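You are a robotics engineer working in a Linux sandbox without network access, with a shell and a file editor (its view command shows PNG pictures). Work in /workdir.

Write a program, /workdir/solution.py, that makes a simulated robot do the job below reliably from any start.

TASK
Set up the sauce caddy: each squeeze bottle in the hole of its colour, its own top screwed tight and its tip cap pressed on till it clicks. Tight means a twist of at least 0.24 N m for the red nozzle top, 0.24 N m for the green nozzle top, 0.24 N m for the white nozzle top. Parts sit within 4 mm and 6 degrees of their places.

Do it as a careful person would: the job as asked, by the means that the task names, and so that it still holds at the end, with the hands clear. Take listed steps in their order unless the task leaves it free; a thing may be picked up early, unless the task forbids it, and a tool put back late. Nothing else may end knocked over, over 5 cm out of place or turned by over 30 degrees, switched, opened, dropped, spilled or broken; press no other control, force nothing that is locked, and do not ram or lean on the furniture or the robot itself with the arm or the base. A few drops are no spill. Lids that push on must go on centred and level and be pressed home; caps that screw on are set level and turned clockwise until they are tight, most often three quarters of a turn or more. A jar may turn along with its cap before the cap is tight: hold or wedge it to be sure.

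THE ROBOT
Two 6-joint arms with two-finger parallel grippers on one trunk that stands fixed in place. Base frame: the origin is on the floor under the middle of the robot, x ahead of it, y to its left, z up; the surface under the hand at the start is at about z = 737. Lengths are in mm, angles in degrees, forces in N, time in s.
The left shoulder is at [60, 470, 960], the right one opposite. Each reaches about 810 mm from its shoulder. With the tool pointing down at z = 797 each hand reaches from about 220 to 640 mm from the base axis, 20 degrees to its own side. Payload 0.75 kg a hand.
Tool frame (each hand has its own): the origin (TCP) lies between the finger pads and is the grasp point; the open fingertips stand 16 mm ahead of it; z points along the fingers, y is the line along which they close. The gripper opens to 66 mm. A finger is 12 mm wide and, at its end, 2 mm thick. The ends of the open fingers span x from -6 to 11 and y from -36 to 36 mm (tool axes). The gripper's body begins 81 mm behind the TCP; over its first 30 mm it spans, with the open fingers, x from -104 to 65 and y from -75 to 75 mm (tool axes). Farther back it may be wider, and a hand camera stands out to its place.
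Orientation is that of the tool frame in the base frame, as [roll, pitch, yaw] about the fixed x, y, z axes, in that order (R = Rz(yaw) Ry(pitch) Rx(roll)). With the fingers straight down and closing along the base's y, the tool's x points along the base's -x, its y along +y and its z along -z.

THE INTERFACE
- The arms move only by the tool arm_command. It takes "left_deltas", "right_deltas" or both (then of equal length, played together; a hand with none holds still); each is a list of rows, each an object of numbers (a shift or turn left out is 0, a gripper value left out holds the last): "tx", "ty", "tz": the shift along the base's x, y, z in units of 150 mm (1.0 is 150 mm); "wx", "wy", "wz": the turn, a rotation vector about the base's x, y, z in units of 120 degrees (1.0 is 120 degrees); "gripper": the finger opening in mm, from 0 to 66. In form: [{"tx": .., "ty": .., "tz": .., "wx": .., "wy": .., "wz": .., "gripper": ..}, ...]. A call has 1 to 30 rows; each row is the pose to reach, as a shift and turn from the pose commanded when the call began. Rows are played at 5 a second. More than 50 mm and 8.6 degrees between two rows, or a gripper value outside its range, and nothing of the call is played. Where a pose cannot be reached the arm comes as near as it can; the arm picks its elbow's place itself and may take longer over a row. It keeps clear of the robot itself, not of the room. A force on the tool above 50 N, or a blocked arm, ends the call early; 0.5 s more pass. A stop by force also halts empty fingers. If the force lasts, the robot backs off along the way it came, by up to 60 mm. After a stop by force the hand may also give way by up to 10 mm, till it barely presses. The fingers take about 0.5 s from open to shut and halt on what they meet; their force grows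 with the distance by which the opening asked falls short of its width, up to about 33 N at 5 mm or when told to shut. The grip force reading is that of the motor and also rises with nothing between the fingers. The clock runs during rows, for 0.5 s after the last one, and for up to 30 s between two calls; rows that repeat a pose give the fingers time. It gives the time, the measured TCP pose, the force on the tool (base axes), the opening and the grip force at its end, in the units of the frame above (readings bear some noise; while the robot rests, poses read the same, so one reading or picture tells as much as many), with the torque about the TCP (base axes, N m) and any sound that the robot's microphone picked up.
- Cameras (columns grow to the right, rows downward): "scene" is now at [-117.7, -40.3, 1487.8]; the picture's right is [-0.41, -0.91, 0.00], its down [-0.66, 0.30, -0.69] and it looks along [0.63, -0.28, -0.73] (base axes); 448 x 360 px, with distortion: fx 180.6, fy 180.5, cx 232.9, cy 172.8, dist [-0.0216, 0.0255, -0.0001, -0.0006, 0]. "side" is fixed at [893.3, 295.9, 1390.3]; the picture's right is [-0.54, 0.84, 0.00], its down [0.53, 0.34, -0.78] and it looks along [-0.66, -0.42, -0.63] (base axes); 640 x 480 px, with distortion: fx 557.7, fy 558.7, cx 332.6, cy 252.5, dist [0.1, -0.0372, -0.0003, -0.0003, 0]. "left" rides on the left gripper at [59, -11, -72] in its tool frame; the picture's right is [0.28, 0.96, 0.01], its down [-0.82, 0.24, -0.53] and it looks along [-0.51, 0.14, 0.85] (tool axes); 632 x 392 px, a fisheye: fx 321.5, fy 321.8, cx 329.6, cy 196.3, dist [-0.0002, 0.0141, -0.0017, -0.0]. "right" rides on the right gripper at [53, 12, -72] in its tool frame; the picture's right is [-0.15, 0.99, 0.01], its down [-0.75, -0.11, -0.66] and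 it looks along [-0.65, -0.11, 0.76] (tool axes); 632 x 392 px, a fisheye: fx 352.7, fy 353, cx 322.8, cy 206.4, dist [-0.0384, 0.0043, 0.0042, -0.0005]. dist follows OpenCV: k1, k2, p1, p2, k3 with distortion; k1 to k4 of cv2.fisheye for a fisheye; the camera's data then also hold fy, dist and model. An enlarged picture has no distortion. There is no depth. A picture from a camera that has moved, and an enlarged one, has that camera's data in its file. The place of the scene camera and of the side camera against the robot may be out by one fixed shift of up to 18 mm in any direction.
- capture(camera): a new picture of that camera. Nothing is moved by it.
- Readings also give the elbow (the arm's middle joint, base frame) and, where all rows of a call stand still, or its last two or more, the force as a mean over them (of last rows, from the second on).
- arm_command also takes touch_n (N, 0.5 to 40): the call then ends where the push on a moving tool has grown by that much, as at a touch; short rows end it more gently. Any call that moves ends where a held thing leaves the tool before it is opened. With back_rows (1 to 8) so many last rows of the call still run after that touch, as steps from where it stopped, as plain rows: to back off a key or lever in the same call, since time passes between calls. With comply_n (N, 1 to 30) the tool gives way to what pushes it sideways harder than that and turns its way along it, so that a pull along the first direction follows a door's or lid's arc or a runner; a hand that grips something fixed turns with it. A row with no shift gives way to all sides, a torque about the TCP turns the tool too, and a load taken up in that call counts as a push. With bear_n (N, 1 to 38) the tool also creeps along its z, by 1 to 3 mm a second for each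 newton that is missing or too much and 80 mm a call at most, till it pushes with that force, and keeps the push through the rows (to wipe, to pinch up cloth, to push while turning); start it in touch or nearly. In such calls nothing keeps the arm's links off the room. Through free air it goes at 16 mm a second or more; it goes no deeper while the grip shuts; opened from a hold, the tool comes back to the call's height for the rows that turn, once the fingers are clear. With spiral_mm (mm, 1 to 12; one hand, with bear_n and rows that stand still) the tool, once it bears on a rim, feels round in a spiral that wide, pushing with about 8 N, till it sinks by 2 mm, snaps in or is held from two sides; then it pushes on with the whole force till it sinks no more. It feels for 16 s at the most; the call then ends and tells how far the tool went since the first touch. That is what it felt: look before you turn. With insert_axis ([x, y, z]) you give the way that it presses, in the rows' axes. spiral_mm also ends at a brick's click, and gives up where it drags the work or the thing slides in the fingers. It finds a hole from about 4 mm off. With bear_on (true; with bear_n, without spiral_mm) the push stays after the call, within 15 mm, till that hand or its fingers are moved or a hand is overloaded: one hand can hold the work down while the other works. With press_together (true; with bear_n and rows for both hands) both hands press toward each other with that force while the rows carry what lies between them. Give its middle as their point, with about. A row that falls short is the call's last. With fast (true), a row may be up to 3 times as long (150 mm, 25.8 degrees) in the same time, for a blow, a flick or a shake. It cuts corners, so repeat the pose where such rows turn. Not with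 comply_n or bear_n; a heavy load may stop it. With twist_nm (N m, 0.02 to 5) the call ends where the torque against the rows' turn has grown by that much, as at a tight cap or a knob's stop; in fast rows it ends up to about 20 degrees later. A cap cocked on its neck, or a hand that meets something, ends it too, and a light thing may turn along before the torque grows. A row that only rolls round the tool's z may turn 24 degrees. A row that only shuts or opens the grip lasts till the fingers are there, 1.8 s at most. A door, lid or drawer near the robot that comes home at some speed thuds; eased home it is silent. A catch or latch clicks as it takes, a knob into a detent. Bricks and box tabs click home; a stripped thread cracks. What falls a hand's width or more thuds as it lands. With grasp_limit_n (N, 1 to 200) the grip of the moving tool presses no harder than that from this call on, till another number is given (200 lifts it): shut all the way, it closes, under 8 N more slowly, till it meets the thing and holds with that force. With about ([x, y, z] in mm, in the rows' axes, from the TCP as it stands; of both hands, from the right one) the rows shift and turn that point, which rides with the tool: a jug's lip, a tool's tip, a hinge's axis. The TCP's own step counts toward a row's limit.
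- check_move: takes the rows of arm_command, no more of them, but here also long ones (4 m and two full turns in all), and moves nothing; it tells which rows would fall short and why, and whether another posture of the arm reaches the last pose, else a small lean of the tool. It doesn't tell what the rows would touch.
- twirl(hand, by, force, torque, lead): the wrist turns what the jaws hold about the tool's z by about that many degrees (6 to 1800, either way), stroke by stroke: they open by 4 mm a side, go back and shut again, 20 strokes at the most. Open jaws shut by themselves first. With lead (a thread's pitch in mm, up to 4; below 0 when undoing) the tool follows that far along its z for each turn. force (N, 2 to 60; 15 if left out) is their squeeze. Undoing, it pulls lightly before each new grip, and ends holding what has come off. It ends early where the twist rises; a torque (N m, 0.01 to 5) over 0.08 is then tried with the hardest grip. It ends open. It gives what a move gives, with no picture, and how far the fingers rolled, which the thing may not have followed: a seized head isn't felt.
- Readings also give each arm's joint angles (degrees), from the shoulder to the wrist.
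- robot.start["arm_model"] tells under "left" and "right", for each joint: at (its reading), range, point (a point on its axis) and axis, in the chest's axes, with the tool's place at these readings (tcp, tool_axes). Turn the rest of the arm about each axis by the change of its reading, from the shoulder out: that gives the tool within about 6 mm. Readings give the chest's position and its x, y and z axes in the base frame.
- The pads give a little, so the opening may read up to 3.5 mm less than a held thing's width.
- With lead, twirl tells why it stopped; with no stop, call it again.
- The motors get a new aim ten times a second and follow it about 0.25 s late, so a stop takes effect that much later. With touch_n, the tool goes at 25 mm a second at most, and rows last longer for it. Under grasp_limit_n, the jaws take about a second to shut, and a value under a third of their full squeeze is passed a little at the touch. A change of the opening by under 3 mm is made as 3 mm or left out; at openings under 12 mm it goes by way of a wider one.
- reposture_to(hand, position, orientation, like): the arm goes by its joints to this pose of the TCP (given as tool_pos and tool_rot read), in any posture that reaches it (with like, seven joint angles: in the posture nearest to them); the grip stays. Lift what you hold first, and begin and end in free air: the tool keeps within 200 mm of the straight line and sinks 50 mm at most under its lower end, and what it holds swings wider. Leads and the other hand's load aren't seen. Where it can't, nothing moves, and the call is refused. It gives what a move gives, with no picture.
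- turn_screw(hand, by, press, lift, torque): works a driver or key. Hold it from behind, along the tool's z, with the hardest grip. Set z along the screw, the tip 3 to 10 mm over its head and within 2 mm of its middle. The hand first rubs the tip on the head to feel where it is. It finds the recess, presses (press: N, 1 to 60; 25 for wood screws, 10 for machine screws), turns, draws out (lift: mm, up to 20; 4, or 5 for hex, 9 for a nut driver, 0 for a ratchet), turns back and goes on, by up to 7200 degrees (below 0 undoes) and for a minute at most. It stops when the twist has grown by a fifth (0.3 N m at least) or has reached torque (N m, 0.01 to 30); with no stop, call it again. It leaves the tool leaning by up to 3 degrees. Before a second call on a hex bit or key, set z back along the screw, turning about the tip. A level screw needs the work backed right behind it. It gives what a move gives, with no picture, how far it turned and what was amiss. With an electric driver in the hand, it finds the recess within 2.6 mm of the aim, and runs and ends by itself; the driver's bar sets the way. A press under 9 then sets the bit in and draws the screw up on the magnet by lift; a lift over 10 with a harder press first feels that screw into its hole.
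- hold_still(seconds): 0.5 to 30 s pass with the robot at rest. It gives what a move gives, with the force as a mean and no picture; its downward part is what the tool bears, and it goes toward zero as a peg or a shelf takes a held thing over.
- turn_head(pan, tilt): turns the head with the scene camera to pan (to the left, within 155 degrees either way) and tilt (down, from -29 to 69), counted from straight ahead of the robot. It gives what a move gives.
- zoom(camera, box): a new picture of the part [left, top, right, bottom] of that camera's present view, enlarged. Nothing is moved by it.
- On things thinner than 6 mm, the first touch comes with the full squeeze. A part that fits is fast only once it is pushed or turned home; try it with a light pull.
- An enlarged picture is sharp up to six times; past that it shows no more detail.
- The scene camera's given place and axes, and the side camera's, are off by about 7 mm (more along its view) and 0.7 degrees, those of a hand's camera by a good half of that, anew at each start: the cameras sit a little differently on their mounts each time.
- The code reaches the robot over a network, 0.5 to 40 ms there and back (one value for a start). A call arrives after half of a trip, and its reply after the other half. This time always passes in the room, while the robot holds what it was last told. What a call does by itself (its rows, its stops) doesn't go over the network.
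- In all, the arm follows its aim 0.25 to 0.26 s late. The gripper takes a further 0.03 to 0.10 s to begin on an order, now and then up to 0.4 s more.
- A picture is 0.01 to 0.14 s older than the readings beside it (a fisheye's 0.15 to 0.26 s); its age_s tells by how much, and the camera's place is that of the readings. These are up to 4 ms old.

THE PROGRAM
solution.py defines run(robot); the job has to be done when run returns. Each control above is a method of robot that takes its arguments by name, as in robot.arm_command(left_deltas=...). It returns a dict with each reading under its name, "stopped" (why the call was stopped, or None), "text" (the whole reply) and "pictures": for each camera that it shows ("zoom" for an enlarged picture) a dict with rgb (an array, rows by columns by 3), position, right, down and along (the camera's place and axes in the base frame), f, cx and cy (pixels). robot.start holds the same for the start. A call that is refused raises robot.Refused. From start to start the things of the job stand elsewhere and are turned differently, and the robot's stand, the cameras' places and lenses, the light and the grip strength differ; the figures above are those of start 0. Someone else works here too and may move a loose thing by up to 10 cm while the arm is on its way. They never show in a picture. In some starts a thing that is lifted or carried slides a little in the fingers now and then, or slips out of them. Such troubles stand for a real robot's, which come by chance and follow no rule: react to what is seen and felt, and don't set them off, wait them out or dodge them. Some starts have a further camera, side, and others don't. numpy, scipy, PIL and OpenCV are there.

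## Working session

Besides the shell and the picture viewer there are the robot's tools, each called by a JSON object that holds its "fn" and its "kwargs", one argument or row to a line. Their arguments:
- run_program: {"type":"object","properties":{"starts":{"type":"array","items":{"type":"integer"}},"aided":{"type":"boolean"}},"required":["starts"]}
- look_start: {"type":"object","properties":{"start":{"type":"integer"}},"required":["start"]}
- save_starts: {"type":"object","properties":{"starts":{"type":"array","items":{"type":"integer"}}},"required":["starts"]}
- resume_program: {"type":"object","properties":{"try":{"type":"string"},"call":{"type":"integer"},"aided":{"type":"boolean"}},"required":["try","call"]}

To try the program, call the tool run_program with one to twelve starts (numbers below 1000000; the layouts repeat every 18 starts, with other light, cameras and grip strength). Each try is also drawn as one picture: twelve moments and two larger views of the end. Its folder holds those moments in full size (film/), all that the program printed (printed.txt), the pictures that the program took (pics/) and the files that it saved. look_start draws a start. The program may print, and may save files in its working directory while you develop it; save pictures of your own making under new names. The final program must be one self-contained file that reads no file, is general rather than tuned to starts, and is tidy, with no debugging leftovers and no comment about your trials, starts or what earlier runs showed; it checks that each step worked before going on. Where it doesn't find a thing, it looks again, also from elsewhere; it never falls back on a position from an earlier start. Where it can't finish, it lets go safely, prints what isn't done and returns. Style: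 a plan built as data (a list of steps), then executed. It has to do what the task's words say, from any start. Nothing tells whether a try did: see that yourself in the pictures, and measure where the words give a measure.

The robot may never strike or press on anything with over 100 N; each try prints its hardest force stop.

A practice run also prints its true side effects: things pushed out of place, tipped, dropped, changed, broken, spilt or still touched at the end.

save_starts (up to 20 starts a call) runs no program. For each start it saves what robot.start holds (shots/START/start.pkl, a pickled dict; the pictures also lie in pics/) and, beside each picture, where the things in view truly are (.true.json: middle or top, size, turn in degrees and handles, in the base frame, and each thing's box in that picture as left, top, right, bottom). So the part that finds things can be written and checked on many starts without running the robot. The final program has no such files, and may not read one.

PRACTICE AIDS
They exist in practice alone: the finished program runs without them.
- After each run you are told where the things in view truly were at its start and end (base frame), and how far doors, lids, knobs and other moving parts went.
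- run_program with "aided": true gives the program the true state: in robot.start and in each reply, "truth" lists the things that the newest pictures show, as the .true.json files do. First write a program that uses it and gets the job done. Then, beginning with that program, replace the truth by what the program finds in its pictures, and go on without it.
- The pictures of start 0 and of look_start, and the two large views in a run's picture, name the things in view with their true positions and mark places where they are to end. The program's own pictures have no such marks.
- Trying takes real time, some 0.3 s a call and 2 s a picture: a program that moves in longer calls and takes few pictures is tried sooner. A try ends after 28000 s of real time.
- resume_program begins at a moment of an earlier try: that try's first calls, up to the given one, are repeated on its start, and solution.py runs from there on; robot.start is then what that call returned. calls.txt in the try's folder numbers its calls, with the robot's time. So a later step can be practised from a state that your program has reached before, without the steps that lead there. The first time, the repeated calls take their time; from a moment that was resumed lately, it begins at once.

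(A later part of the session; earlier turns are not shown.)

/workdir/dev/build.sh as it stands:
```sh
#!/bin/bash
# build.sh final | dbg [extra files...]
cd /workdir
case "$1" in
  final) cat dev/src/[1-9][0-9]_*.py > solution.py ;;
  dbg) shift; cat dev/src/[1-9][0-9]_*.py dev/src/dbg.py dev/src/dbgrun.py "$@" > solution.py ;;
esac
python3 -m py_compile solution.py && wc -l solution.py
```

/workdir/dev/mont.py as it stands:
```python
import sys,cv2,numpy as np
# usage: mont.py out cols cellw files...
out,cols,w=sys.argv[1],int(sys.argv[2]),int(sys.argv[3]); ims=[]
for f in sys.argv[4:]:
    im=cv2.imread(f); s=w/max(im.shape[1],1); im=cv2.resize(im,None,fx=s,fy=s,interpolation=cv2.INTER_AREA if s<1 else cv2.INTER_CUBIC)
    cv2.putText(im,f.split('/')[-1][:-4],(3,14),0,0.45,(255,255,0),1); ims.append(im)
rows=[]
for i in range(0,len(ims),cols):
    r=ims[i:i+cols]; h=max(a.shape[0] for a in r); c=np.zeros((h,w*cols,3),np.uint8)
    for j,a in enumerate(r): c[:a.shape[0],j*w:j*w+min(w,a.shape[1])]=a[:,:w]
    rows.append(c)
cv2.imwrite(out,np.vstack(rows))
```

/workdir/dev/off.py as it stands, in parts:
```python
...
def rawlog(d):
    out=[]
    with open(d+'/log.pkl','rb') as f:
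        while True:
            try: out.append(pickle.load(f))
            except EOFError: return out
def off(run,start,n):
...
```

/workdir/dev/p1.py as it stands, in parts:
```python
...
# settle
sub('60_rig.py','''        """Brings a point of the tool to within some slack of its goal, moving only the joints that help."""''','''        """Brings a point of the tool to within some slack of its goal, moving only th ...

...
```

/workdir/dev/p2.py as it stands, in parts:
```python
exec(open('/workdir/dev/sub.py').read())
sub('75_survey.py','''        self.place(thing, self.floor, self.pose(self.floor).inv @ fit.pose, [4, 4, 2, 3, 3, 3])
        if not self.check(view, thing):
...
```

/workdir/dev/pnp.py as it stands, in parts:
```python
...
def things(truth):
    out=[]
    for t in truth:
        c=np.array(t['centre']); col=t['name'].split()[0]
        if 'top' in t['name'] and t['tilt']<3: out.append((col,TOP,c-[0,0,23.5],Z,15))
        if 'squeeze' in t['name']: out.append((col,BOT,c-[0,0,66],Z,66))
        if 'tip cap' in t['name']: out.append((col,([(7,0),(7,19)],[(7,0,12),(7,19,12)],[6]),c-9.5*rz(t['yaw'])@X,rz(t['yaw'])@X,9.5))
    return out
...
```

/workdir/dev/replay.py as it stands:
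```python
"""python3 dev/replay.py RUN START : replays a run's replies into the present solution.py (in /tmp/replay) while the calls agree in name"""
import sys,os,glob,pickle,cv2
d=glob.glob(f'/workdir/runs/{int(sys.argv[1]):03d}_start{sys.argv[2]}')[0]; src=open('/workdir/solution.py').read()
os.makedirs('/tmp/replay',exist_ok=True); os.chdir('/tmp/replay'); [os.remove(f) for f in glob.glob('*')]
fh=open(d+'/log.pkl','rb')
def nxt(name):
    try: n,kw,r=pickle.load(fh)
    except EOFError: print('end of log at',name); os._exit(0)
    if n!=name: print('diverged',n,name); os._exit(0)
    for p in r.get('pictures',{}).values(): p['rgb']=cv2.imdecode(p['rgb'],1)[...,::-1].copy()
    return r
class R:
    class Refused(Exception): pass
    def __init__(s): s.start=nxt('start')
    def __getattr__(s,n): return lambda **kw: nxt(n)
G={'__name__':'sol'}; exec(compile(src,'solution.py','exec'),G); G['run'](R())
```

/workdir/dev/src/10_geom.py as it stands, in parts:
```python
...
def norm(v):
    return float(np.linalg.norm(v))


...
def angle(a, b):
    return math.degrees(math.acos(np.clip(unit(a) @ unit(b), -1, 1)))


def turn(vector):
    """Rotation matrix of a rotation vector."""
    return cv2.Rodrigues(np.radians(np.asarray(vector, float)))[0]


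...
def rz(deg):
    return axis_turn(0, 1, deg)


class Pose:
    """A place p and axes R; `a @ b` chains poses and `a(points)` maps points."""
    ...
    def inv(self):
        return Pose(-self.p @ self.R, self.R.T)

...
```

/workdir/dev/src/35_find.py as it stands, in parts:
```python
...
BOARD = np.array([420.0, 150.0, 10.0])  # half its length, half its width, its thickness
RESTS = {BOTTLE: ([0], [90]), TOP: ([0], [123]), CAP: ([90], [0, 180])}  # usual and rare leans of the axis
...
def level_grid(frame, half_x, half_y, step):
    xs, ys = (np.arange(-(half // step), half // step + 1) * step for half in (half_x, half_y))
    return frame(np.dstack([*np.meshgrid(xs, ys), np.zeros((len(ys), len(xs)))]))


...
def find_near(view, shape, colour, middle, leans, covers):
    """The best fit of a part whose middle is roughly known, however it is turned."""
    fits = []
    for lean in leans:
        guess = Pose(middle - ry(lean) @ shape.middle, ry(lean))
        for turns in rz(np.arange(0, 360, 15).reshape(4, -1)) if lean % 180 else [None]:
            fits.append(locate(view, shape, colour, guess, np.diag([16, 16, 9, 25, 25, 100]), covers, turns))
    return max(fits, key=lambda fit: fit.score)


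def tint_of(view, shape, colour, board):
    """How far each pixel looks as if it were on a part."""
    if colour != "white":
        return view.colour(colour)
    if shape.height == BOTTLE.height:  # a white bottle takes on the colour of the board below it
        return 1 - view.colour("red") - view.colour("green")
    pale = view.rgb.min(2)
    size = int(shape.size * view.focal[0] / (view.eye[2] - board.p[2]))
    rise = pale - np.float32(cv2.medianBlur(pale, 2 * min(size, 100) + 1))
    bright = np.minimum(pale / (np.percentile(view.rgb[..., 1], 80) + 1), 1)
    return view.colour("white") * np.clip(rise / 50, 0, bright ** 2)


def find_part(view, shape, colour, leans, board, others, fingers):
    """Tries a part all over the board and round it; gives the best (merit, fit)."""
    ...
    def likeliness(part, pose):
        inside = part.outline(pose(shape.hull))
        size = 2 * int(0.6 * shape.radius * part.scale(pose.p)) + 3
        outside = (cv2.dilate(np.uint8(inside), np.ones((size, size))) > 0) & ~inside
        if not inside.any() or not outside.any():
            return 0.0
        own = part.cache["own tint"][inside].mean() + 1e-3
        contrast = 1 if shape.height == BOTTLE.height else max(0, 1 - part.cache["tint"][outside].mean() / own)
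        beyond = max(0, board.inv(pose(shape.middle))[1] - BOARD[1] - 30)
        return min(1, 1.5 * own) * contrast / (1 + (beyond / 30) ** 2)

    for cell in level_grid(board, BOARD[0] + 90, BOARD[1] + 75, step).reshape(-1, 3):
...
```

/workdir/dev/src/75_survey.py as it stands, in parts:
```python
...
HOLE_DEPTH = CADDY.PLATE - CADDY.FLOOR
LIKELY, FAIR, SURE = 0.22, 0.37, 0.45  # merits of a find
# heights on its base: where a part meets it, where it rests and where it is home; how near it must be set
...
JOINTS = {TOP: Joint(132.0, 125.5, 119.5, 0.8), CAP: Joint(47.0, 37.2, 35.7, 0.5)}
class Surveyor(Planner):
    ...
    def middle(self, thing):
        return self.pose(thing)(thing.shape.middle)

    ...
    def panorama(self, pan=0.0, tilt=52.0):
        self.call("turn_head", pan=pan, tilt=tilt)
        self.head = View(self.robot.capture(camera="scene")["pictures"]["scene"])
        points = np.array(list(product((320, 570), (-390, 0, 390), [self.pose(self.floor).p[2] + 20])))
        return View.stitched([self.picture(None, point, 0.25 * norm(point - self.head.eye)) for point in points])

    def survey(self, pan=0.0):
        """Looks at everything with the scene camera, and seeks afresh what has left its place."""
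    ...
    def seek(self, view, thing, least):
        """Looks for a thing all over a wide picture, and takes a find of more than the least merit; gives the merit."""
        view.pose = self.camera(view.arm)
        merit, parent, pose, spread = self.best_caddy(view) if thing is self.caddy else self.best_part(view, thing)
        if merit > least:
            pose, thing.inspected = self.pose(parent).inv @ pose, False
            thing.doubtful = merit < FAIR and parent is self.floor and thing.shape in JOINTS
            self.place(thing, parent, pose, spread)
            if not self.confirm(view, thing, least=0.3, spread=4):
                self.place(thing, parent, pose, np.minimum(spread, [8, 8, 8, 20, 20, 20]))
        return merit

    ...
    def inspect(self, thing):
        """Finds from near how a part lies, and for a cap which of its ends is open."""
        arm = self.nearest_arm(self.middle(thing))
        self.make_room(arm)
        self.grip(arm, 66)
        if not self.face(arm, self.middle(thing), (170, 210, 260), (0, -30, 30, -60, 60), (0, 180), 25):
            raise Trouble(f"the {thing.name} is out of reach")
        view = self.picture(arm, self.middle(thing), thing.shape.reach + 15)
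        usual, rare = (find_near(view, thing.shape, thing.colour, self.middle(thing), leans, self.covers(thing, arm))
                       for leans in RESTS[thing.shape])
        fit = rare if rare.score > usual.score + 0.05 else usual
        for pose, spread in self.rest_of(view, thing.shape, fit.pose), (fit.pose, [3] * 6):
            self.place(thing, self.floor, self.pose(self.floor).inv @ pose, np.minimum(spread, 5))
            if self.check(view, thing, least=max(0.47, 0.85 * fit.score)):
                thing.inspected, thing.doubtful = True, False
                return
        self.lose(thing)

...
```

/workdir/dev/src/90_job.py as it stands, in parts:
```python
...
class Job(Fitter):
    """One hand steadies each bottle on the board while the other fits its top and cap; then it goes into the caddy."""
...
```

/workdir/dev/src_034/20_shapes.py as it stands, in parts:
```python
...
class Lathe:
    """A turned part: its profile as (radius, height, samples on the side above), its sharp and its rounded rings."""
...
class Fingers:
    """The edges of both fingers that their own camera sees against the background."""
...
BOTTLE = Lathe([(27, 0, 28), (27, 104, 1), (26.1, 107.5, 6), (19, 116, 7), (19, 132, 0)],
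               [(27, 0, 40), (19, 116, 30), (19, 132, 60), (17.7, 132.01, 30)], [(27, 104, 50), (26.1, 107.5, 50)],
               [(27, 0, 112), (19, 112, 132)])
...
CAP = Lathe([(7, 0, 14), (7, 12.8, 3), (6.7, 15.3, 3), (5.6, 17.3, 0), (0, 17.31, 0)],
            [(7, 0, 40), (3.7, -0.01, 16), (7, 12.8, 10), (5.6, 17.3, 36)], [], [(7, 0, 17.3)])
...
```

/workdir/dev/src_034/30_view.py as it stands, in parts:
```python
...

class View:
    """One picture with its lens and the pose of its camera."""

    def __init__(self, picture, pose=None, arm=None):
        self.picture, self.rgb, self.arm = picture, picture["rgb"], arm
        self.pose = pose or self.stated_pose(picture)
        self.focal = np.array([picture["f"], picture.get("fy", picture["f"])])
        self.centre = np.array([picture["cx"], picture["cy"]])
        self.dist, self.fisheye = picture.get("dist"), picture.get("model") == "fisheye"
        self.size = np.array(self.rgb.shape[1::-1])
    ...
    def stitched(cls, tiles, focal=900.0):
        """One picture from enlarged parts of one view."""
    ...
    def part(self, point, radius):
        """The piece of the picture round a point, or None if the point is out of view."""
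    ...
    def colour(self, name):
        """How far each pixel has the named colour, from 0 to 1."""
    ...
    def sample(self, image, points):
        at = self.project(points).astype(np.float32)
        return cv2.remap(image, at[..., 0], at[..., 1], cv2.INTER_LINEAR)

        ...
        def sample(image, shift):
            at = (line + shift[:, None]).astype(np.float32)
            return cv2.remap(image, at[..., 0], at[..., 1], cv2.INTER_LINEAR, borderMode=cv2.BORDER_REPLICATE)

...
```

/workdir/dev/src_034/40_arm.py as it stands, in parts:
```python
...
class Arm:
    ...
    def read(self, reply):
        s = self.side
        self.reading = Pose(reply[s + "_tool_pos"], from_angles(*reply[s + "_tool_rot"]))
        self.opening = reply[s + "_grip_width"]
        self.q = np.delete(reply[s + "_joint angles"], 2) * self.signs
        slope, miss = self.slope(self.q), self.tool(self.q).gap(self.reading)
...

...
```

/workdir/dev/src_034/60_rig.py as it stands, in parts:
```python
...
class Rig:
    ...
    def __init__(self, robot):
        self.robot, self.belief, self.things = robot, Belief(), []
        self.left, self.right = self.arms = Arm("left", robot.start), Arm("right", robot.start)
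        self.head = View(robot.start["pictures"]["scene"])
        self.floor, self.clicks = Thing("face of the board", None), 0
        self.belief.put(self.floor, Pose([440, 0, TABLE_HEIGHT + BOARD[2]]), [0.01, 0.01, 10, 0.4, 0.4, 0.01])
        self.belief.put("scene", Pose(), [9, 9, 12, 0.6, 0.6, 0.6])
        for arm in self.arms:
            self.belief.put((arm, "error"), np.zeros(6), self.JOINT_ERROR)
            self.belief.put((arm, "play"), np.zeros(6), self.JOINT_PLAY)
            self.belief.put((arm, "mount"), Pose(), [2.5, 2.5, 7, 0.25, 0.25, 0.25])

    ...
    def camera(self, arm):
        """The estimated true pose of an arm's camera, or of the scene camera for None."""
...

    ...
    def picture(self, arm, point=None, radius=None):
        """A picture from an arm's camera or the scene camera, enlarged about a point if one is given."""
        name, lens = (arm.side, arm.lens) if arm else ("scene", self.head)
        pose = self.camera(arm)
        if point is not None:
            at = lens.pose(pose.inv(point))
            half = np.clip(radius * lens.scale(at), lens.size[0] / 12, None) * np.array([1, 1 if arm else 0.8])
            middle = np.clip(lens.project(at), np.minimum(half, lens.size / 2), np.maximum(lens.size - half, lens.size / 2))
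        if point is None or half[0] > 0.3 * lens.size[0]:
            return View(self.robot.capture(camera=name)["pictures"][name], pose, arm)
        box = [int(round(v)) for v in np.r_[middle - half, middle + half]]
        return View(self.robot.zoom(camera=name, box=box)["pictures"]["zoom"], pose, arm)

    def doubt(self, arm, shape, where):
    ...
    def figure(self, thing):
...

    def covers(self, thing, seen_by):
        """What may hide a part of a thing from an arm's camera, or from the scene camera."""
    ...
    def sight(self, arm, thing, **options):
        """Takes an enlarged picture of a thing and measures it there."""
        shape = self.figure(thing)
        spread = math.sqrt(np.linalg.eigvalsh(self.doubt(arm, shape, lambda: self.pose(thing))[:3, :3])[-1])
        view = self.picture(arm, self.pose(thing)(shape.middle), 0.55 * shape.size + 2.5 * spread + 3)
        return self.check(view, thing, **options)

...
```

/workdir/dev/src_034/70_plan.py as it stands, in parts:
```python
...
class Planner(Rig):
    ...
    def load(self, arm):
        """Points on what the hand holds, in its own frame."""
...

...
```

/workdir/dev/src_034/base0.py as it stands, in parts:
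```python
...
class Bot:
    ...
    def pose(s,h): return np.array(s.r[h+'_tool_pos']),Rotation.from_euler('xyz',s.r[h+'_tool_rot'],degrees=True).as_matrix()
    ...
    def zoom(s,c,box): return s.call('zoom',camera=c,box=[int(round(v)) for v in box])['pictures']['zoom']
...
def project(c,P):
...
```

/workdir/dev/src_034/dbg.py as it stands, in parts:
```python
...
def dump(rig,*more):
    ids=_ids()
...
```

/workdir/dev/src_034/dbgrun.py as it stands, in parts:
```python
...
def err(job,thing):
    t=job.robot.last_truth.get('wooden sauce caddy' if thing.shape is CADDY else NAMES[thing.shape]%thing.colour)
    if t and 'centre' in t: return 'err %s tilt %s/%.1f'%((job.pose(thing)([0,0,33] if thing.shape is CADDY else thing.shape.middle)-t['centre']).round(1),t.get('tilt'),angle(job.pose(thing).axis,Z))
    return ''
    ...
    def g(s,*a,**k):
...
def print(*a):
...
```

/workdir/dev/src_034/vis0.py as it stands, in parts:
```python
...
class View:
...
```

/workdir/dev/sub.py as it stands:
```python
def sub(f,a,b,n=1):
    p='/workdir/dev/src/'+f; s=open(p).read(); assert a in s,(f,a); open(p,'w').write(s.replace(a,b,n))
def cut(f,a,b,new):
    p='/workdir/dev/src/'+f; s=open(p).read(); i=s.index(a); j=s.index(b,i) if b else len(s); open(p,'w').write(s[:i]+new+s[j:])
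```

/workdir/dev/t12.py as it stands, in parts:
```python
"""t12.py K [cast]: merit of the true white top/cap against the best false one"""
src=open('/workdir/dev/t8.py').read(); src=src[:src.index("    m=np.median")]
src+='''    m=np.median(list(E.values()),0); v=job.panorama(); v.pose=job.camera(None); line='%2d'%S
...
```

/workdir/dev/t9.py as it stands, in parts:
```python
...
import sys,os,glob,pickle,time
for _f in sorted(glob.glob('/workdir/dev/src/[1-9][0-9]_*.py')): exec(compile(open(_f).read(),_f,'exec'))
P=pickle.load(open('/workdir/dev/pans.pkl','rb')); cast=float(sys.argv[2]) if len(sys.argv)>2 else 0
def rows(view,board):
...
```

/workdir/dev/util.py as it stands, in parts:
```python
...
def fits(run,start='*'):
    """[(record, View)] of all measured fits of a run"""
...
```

```bash
cd /workdir && cat > dev/t13.py <<'EOF'
"""t13.py K: caches surveyed jobs to /tmp/jobs; crops of true and best false white cap"""
import sys,os,glob,pickle,time
for _f in sorted(glob.glob('/workdir/dev/src/[1-9][0-9]_*.py')): exec(compile(open(_f).read(),_f,'exec'))
P=pickle.load(open('/workdir/dev/pans.pkl','rb')); os.makedirs('/tmp/jobs',exist_ok=True)
for S,p in sorted(P.items())[int(sys.argv[1])::2]:
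    def dec(t): return dict(t,rgb=cv2.imdecode(t['rgb'],1)[...,::-1].copy())
    class R: start=dict(p['start'],pictures={k:dec(t) for k,t in p['start']['pictures'].items()})
    job=Job(R()); tiles=[View(dec(t)) for t in p['tiles']]; job.head.pose=tiles[0].pose; v=View.stitched(tiles); job.panorama=lambda *a: v
    f='/tmp/jobs/%d.pkl'%S
    if not os.path.exists(f):
        job.survey(); pickle.dump((job.board,job.camera(None),job.pose(job.floor),[job.pose(t) if t.known else None for t in job.things]),open(f,'wb'))
    board,v.pose,floor,poses=pickle.load(open(f,'rb'))
    others=[(t.shape,q) for t,q in zip(job.things[:-1],poses) if q]; T=p['truth'].get('white tip cap')
    if not T: continue
    true=np.array(T['centre'])+poses[0]([0,0,33])-p['truth']['wooden sauce caddy']['centre']; res=[]
    for k in range(2):
        m,fit=find_part(v,CAP,'white',[90],board,others,[]); res.append((norm(fit.pose(CAP.middle)-true)>25,-m,fit)); others.append((Lathe([(14,-5,2),(14,22,0)],[(7,0,4)],[],[(14,-5,22)]),fit.pose))
    res.sort(key=lambda r:r[:2]); ims=[]
    for bad,m,fit in res:
        x,y=v.project(fit.pose(CAP.middle)); im=cv2.resize(cv2.getRectSubPix(v.rgb,(50,50),(x,y))[...,::-1],(100,100)); cv2.putText(im,'%d:%d'%(S,-100*m),(2,12),0,.45,(0,0,255) if bad else (255,0,0),1); ims.append(im)
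    cv2.imwrite('/tmp/jobs/c%02d.png'%S,np.vstack(ims)); print('%2d'%S,'/'.join('%2d%s'%(-100*m,'!' if bad and not i else '') for i,(bad,m,f) in enumerate(res)),flush=True)
EOF
export OMP_NUM_THREADS=1; (python3 dev/t13.py 0 > /tmp/a.txt 2>&1 & python3 dev/t13.py 1 > /tmp/b.txt 2>&1; wait); sort -n /tmp/a.txt /tmp/b.txt | paste - - - - - -; python3 dev/mont.py /tmp/m.png 10 100 /tmp/jobs/c*.png
```

```text
 0 58/30	 1 59/23	 2 39/14	 3 55/20	 4 48/30	 5 48/32
 6 61/22	 7 44/19	 8 43/16	 9 46/35	10 48/33	11 41/43
12 30/24	13 61/37	14 63/29	15 57/36	16 45/21	17 57/26
20 44/18	22 57/30	23 47/31	24 64/25	26 34/26	27 38/34
30 41/21	31 61/40	32 62/24	33 44/25	34 51/14	35 54/22
```

View /tmp/m.png

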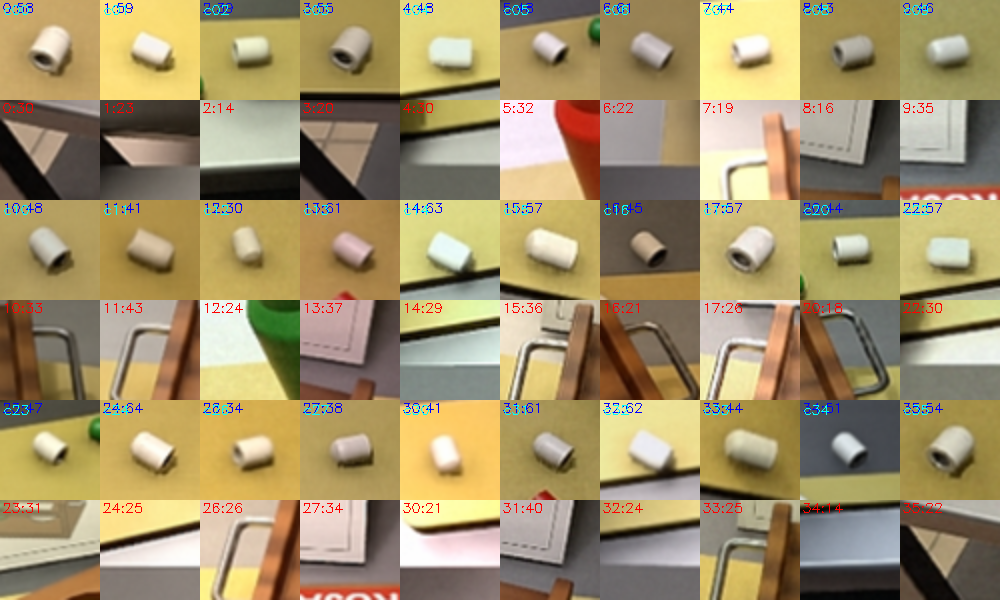

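```bash
cd /workdir && cat > /tmp/e.py <<'EOF'
exec(open('/workdir/dev/sub.py').read())
f='35_find.py'
sub(f,'''    bright = np.minimum(pale / (np.percentile(view.rgb[..., 1], 80) + 1), 1)
    return view.colour("white") * np.clip(rise / 50, 0, bright ** 2)
''','''    bright = np.minimum(view.rgb[..., 1] / (np.percentile(view.rgb[..., 1], 80) + 1), 1)
    return np.sqrt(view.colour("white")) * np.clip(rise / 50, 0, bright ** 2)
''')
sub(f,'''        contrast = 1 if shape.height == BOTTLE.height else max(0, 1 - part.cache["tint"][outside].mean() / own)
        beyond = max(0, board.inv(pose(shape.middle))[1] - BOARD[1] - 30)
        return min(1, 1.5 * own) * contrast / (1 + (beyond / 30) ** 2)
''','''        contrast = 1 if shape.height == BOTTLE.height else max(0, 1 - 1.5 * part.cache["tint"][outside].mean() / own)
        at = board.inv(pose(shape.middle))[:2]
        stray = 0.25 * (np.abs(at) > BOARD[:2] + shape.radius).any() + (max(0, at[1] - BOARD[1] - 30) / 30) ** 2
        return min(1, 1.5 * own) * contrast / (1 + stray)
''')
EOF
python3 /tmp/e.py; export OMP_NUM_THREADS=1; (python3 dev/t13.py 0 > /tmp/a.txt 2>&1 & python3 dev/t13.py 1 > /tmp/b.txt 2>&1; wait); sort -n /tmp/a.txt /tmp/b.txt | paste - - - - - -
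```

```text
 0 56/26	 1 57/21	 2 40/13	 3 57/17	 4 47/27	 5 46/20
 6 59/17	 7 44/13	 8 46/12	 9 43/22	10 46/27	11 51/29
12 35/14	13 58/14	14 63/18	15 54/34	16 40/19	17 57/23
20 40/13	22 55/20	23 47/18	24 63/27	26 45/20	27 40/21
30 40/21	31 58/26	32 61/18	33 46/17	34 40/12	35 56/25
```

```bash
cd /workdir && dev/build.sh dbg; export OMP_NUM_THREADS=1; (python3 dev/t8.py 0 0.1 > /tmp/a.txt 2>&1 & python3 dev/t8.py 1 0.1 > /tmp/b.txt 2>&1; wait); sort -n /tmp/a.txt /tmp/b.txt | cut -c1-3,8- | paste - -; cat dev/mockall.sh
```

```text
2468 solution.py
 0 [3] 83  69  28  68  72  75  64  50  65  55  	 1 [1] 82  61  76  65  73  69  64  57  76  55  
 2 [1] 81  71  65  60  74  74  61  68  55  39  	 3 [1] 82  72  53  67  79  77  67  60  67  49  
 4 [1] 83  58  47  57  68  68  57  67  66  48  	 5 [1] 81  77  58  65  73  82  61  60  63  48  
 6 [1] 78  67  69  60  75   5? 45  65  76  59  	 7 [5] 77  72  42  43  62  70  12? 58  74  47  
 8 [1] 85  70  75  66  72  80  59  72  76  41  	 9 [0] 76  77  77  61  67  63  38  59  43  42  
10 [1] 80  74  53  64  72  80  62  57  63  46  	11 [1] 80  68  45  63  75  77  61  72  77  51  
12 [3] 82  72  56  59  72  74  60  64  77  39  	13 []  0? 72  46  62  68  72  58  49  56  57  dict_keys([])
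14 [0] 80  53  74  60  78  69  58  79  61  65  	15 [1] 84  76  57  63  69  76  63  68  78  55  
16 [1] 84  67  43  63  72  79  51  51  80  40  	17 [1] 79  77  45  61  71  70  55  53  76  55  
20 [1] 84  68  70  64  76  74  64  58  56  47  	22 [1] 83  56  44  57  69  69  58  60  62  55  
23 [1] 78  76  69  60  74  75  60  71  58  48  	24 [1] 82  61  69  64  77   5? 55  61  64  63  
26 [1] 79  67  41  59  66  80  49  67  75  39  	27 [0] 78  80  79  66  70  70  53  63  59  41  
30 [1] 75  66  78  59  69  71  56  53  55  39  	31 [1] 84  72  66  67  76  76  66  66  63  60  
32 [0] 77  67  55  56  72  74  60  71  75  62  	33 [1] 83  73  80  61  70  77  59  67  80  45  
34 [1] 80  72  71  63  78  66  62  56  66  40  	35 [1] 83  76  77  65  78  76  65  70  73  59  
#!/bin/bash
export OMP_NUM_THREADS=1 OPENBLAS_NUM_THREADS=1
for s in ${STARTS:-0 1 2 3 4 5 6 7 8 9 10 11 12 13 14 15 16 17}; do echo $s; done | xargs -P2 -I{} sh -c "python3 /workdir/dev/mock.py {} quick $* 2>&1 | tail -1 | cut -c1-420"
```

```bash
cd /workdir && cat > dev/t14.py <<'EOF'
"""t14.py RUN: find_near on the inspection pictures of a run"""
exec(open('/workdir/dev/off.py').read())
for d in sorted(glob.glob(f'/workdir/runs/{int(sys.argv[1]):03d}_start*')):
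    L=rawlog(d); F=[]; f=open(d+'/fits.pkl','rb')
    try:
        while 1: F.append(pickle.load(f))
    except EOFError: pass
    out=[]
    for n in map(int,re.findall(r'#(\d+) t\d+ inspect ->',open(d+'/log.txt').read())):
        e=[e for e in F if e['n']==n][-1]; p=list(L[n][2]['pictures'].values())[0]; v=View(dict(p,rgb=cv2.imdecode(p['rgb'],1)[...,::-1].copy()),Pose(*e['cam'])); sh=globals()[e['shape']]
        cov=[(globals()[s] if isinstance(s,str) else Fingers(s),Pose(a,b)) for s,a,b in e['covers']]
        u,r=(find_near(v,sh,e['colour'],Pose(*e['fit'])(sh.middle)+[5,3,0],l,cov) for l in RESTS[sh]); out.append('%s%s %d/%d%s'%(e['colour'][0],e['shape'][0],100*u.score,100*r.score,'' if angle(u.pose.axis,Pose(*e['fit']).axis)<10 else '!'))
    print(d.split('start')[-1],*out,sep='  ',flush=True)
EOF
export OMP_NUM_THREADS=1; (python3 dev/t14.py 34 > /tmp/a.txt 2>&1 & sleep 3; python3 dev/t14.py 32 > /tmp/b.txt 2>&1; wait); cat /tmp/a.txt /tmp/b.txt
```

```text
0  gT 74/47  gC 63/46  rT 79/61  rC 70/34  wT 72/44  wC 62/37
13  gT 76/46  gC 70/37  wT 70/40  rT 76/42  rC 70/37  wC 60/29
15  gT 80/49  gC 70/37  rT 79/45  rC 82/31  wT 72/45  wC 64/33
16  gT 77/44  gC 57/43  rC 70/39  rT 80/43  wT 68/48
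2  gT 77/46  gC 67/35  rT 78/43  rC 65/34  wT 66/40  wC 62/25
5  gT 76/45  gC 75/33  wC 61/42  rC 63/44  rT 75/46  wT 71/47
6  gT 79/47  gC 65/40  rT 77/44  rC 78/37  wT 71/43  wC 60/33
7  gT 77/46  gC 70/37  rT 78/42  rC 71/37  wT 68/39  wC 66/29
1  gT 79/50  gC 61/35  gT 80/49  rT 77/44  rC 74/37  wT 43/38  wC 71/40
12  gT 77/45  gC 66/29  rT 71/38  rC 64/39  wT 67/40  wC 70/30
14  gT 76/40  gC 77/34  rT 74/41  rC 62/38  wC 73/35  wT 73/45
16  gT 77/44  gC 62/33  rC 71/37  gT 39/56
17  gT 76/44  gC 63/37  rT 77/45  rC 72/50  wT 66/46  wC 67/37
3  gT 74/47  gC 74/39  rT 74/51  rC 78/38  rC 79/26  wT 70/40  wC 62/38
4  gT 76/46  gC 72/34  rT 73/46  wC 57/30  rC 73/35  wT 67/51
6  gT 80/46  gC 67/36  rT 76/41  rC 79/28  wT 71/40  wC 60/31
8  gT 72/42  gC 59/32  rT 78/49  rC 64/41  wT 66/33  wC 66/34
9  gT 76/42  gC 67/28  rT 78/41  rC 65/45  wT 64/40  wC 68/26
```

```bash
cd /workdir && cat > /tmp/e.py <<'EOF'
exec(open('/workdir/dev/sub.py').read())
f='35_find.py'
sub(f,'''        for turns in rz(np.arange(0, 360, 15).reshape(4, -1)) if lean % 180 else [None]:
''','''        tipped = [turn(15 * axis) for axis in rz(np.arange(0, 360, 45)) @ X]
        for turns in rz(np.arange(0, 360, 15).reshape(4, -1)) if lean % 180 else (None, tipped):
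''')
f='30_view.py'
sub(f,'''class View:
''','''def balanced(picture, gains):
    return dict(picture, rgb=np.uint8(np.minimum(picture["rgb"] * gains + 0.5, 255 * gains.min())))


class View:
''')
f='60_rig.py'
sub(f,'''        self.head = View(robot.start["pictures"]["scene"])
''','''        self.head, self.balance = View(robot.start["pictures"]["scene"]), np.ones(3)
''')
sub(f,'''            return View(self.robot.capture(camera=name)["pictures"][name], pose, arm)
        box = [int(round(v)) for v in np.r_[middle - half, middle + half]]
        return View(self.robot.zoom(camera=name, box=box)["pictures"]["zoom"], pose, arm)
''','''            picture = self.robot.capture(camera=name)["pictures"][name]
        else:
            box = [int(round(v)) for v in np.r_[middle - half, middle + half]]
            picture = self.robot.zoom(camera=name, box=box)["pictures"]["zoom"]
        return View(picture if arm else balanced(picture, self.balance), pose, arm)
''')
f='75_survey.py'
sub(f,'''        points = np.array(list(product((320, 570)''','''        table = self.head.sample(self.head.rgb, level_grid(self.pose(self.floor), 340, 640, 10)) + 1.0
        self.balance = np.clip(np.median(table[..., 1:2] / table, (0, 1)), 0.8, 1.25)
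        points = np.array(list(product((320, 570)''')
EOF
python3 /tmp/e.py; sed -n 1,20p dev/pan.py; python3 - <<'EOF'
import sys,os,glob,pickle,time
for _f in sorted(glob.glob('/workdir/dev/src/[1-9][0-9]_*.py')): exec(compile(open(_f).read(),_f,'exec'))
P=pickle.load(open('/workdir/dev/pans.pkl','rb')); ims=[]
for S,p in sorted(P.items()):
    def dec(t): return dict(t,rgb=cv2.imdecode(t['rgb'],1)[...,::-1].copy())
    h=View(dec(p['start']['pictures']['scene'])); table=h.sample(h.rgb,level_grid(Pose([440,0,747]),340,640,10))+1.; g=np.clip(np.median(table[...,1:2]/table,(0,1)),.8,1.25)
    print(S,g.round(2)[[0,2]],end='; ')
    if S in (7,9,12,13,16,27,30,32): ims.append(np.hstack([cv2.resize(View.stitched([View(balanced(dec(t),k)) for t in p['tiles']]).rgb[...,::-1],(350,156),interpolation=cv2.INTER_AREA) for k in (np.ones(3),g)]))
cv2.imwrite('/tmp/m.png',np.hstack([np.vstack(ims[:4]),np.vstack(ims[4:])]))
EOF
```

```text
"""collects first panoramas with truth into dev/pans.pkl"""
exec(open('/workdir/dev/util.py').read())
P=pickle.load(open('/workdir/dev/pans.pkl','rb')) if os.path.exists('/workdir/dev/pans.pkl') else {}
for d in sorted(glob.glob('/workdir/runs/*_start*')):
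    S=int(d.split('start')[-1])
    if S in P or int(d.split('/')[-1][:3])<23 or not os.path.exists(d+'/log.pkl'): continue
    f=open(d+'/log.pkl','rb'); tiles=[]; T={}; st=None; cap=None
    try:
        while len(tiles)<6:
            n,kw,r=pickle.load(f); T.update({t['name']:t for t in r.get('truth') or []}); st=st or r
            if n=='capture' and kw['camera']=='scene': cap=r['pictures']['scene']
            if n=='turn_head': tiles=[]; th=r
            if n=='zoom' and kw['camera']=='scene': tiles.append(r['pictures']['zoom'])
    except EOFError: continue
    if T and 'left' in st['pictures']: P[S]=dict(tiles=tiles,truth=T,start=st,cap=cap,turn=th,d=d)
pickle.dump(P,open('/workdir/dev/pans.pkl','wb')); print({k:v['d'][14:17] for k,v in P.items()})
0 [0.91 1.1 ]; 1 [0.93 1.14]; 2 [0.99 1.21]; 3 [0.91 1.06]; 4 [0.96 1.13]; 5 [0.93 0.98]; 6 [0.93 1.08]; 7 [0.94 1.05]; 8 [0.97 1.11]; 9 [1.03 1.04]; 10 [0.91 1.19]; 11 [0.85 1.19]; 12 [0.92 1.2 ]; 13 [0.82 1.09]; 14 [1.06 1.11]; 15 [0.94 1.17]; 16 [0.83 1.25]; 17 [0.95 1.09]; 20 [1.03 1.06]; 22 [0.97 1.18]; 23 [0.96 1.21]; 24 [0.9  1.15]; 26 [0.88 1.23]; 27 [0.88 1.05]; 30 [0.86 1.05]; 31 [0.93 1.06]; 32 [0.94 1.02]; 33 [0.91 1.2 ]; 34 [1.03 0.96]; 35 [0.94 1.17]; 
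```

View /tmp/m.png

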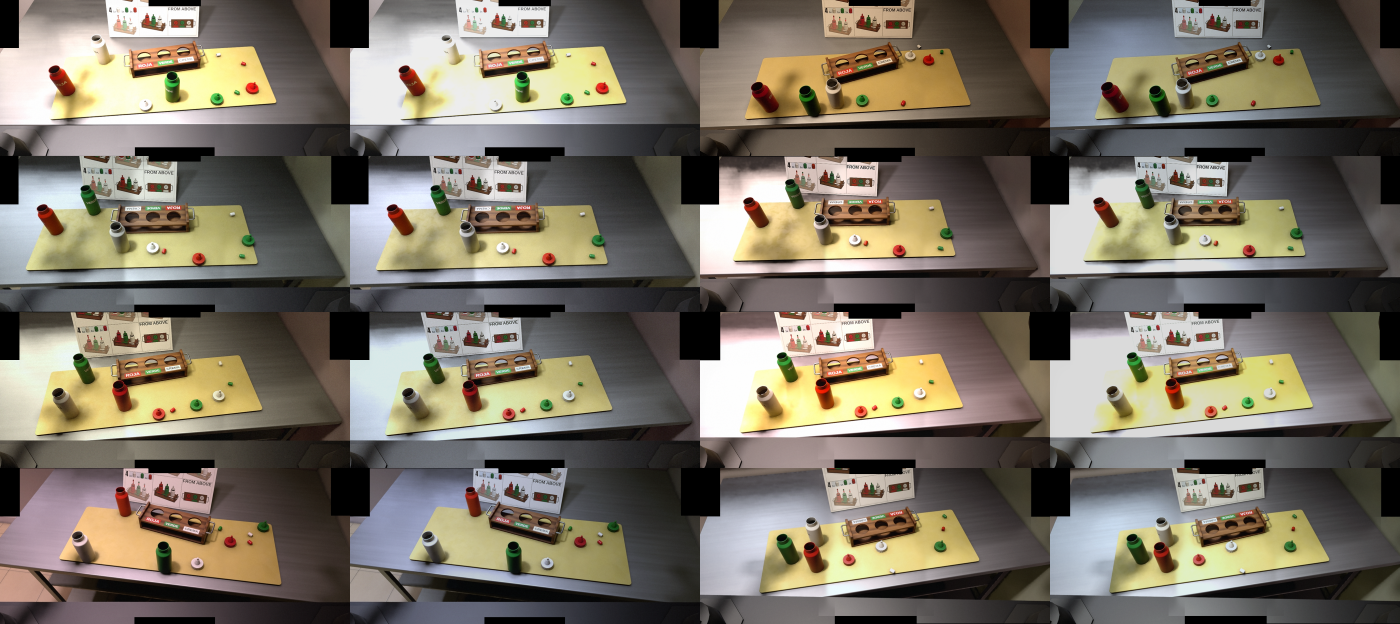

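```bash
cd /workdir && cat > /tmp/e.py <<'EOF'
exec(open('/workdir/dev/sub.py').read())
sub('30_view.py','np.uint8(np.minimum(picture["rgb"] * gains + 0.5, 255 * gains.min()))','np.uint8(picture["rgb"] * gains / gains.max() + 0.5)')
sub('75_survey.py','np.clip(np.median(table[..., 1:2] / table, (0, 1)), 0.8, 1.25)','np.clip(np.median(TABLE_HUE * table[..., 1:2] / table, (0, 1)), 0.8, 1.25)')
sub('75_survey.py','LIKELY, FAIR, SURE','TABLE_HUE = np.array([1.04, 1, 0.92])  # a warm grey, to which the scene camera is balanced\nLIKELY, FAIR, SURE')
EOF
python3 /tmp/e.py; python3 - <<'EOF'
s=open('/workdir/dev/t8.py').read()
s=s.replace("tiles=[View(dec(t)) for t in p['tiles']]","h=View(dec(p['cap'] or p['start']['pictures']['scene'])); tb=h.sample(h.rgb,level_grid(Pose([440,0,747]),340,640,10))+1.; g=np.clip(np.median(TABLE_HUE*tb[...,1:2]/tb,(0,1)),.8,1.25); tiles=[View(balanced(dec(t),g)) for t in p['tiles']]")
open('/workdir/dev/t8.py','w').write(s)
EOF
dev/build.sh dbg; export OMP_NUM_THREADS=1; (python3 dev/t8.py 0 0.1 > /tmp/a.txt 2>&1 & python3 dev/t8.py 1 0.1 > /tmp/b.txt 2>&1; wait); sort -n /tmp/a.txt /tmp/b.txt | cut -c1-3,8- | paste - -
```

```text
2478 solution.py
 0 [1] 83  71  35  67  75  74  64  58  65  55  	 1 [1] 83  71  75  63  72  74  63  57  78  55  
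 2 [1] 80  71  68  61  73  73  62  65  57  40  	 3 [1] 81  72  64  66  80  76  68  61  65  59  
 4 [1] 82  58  54  57  69  68  57  72  63  47  	 5 [1] 79  76  70  65  75  81  59  67  61  48  
 6 [1] 79  67  68  60  75   4? 53  63  78  60  	 7 [1] 77  72  51  43! 64  63  11? 62  65  46  
 8 [1] 85  66  79  65  72  80  58  73  75  45  	 9 [0] 77  77  76  61  67  67  47  57  55  42  
10 [1] 80  74  73  64  72  78  63  57  61  45  	11 [1] 80  68  46  63  75  77  61  72  77  51  
12 [1] 80  72  75  60  74  74  60  63  71  39  	13 [1] 77  75  68  62  75  72  62  65  60  56  
14 [0] 81  62  65  59  77  78  60  77  72  64  	15 [1] 83  66  77  64  72  76  63  74  78  54  
16 [1] 84  69  58  63  78  78  53  56  79  40  	17 [1] 80  75  58  62  71  72  51  54  75  55  
20 [1] 84  67  70  64  75  73  64  58  55  46  	22 [1] 83  51  50  57  70  68  58  61  59  57  
23 [1] 77  75  69  62  73  76  54  66  63  46  	24 [1] 83  62  70  63  77   5? 53  60  62  63  
26 [1] 77  68  60  61  67  78  44  70  73  44  	27 [0] 78  79  78  66  69  71  51  64  60  42  
30 [1] 76  66  78  59  69  71  56  52  55  40  	31 [1] 82  73  70  66  76  74  65  71  63  57  
32 [0] 77  65  68  59  74  74  62  74  76  61  	33 [1] 83  74  78  62  69  76  61  71  77  46  
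34 [1] 81  72  71  63  77  74  63  54  79  39  	35 [1] 84  77  77  64  78  78  67  68  76  58  
```

```bash
cd /workdir && STARTS="6 16" dev/mockall.sh; python3 dev/replay.py 34 0; tail -3 /tmp/replay/log.txt
```

```text
6  cpu 71s robot 925s calls [526, 12] | shift red bottle | shift red cap | all three bottles stand in the caddy, closed and capped
16  cpu 136s robot 1004s calls [560, 12] | shift red cap | shift white bottle | shift green top | shift white cap | all three bottles stand in the caddy, closed and capped
  #177 t244 sits_on -> True green top [ -0.2  -0.5 126.5] lean 0.2 (<129.0)
  #177 t244 sits_on -> True green top [ -0.2  -0.5 126.5] lean 0.2 (<126.5)
  #177 t244 let_go green top at [ -0.2  -0.5 126.5] lean 0.2 q[54. 19. 97.  5. 66. 55.]
```

```bash
cd /workdir && cat > /tmp/e.py <<'EOF'
exec(open('/workdir/dev/sub.py').read())
f='75_survey.py'
sub(f,'merit < FAIR and parent is self.floor and thing.shape in JOINTS','merit < SURE and parent is self.floor')
sub(f,'''        view = self.picture(arm, self.middle(thing), thing.shape.reach + 15)
        usual, rare = (find_near(view, thing.shape, thing.colour, self.middle(thing), leans, self.covers(thing, arm))
''','''        shape = self.figure(thing)
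        view = self.picture(arm, self.middle(thing), shape.reach + 15)
        usual, rare = (find_near(view, shape, thing.colour, self.middle(thing), leans, self.covers(thing, arm))
''')
EOF
python3 /tmp/e.py; dev/build.sh dbg; python3 dev/replay.py 34 2; tail -2 /tmp/replay/log.txt; STARTS="3" dev/mockall.sh
```

```text
2479 solution.py
checkpoint 70
== #72 t117 trouble: the right arm was held up on its way
3  cpu 58s robot 925s calls [530, 12] | shift red bottle | shift green top | all three bottles stand in the caddy, closed and capped
```

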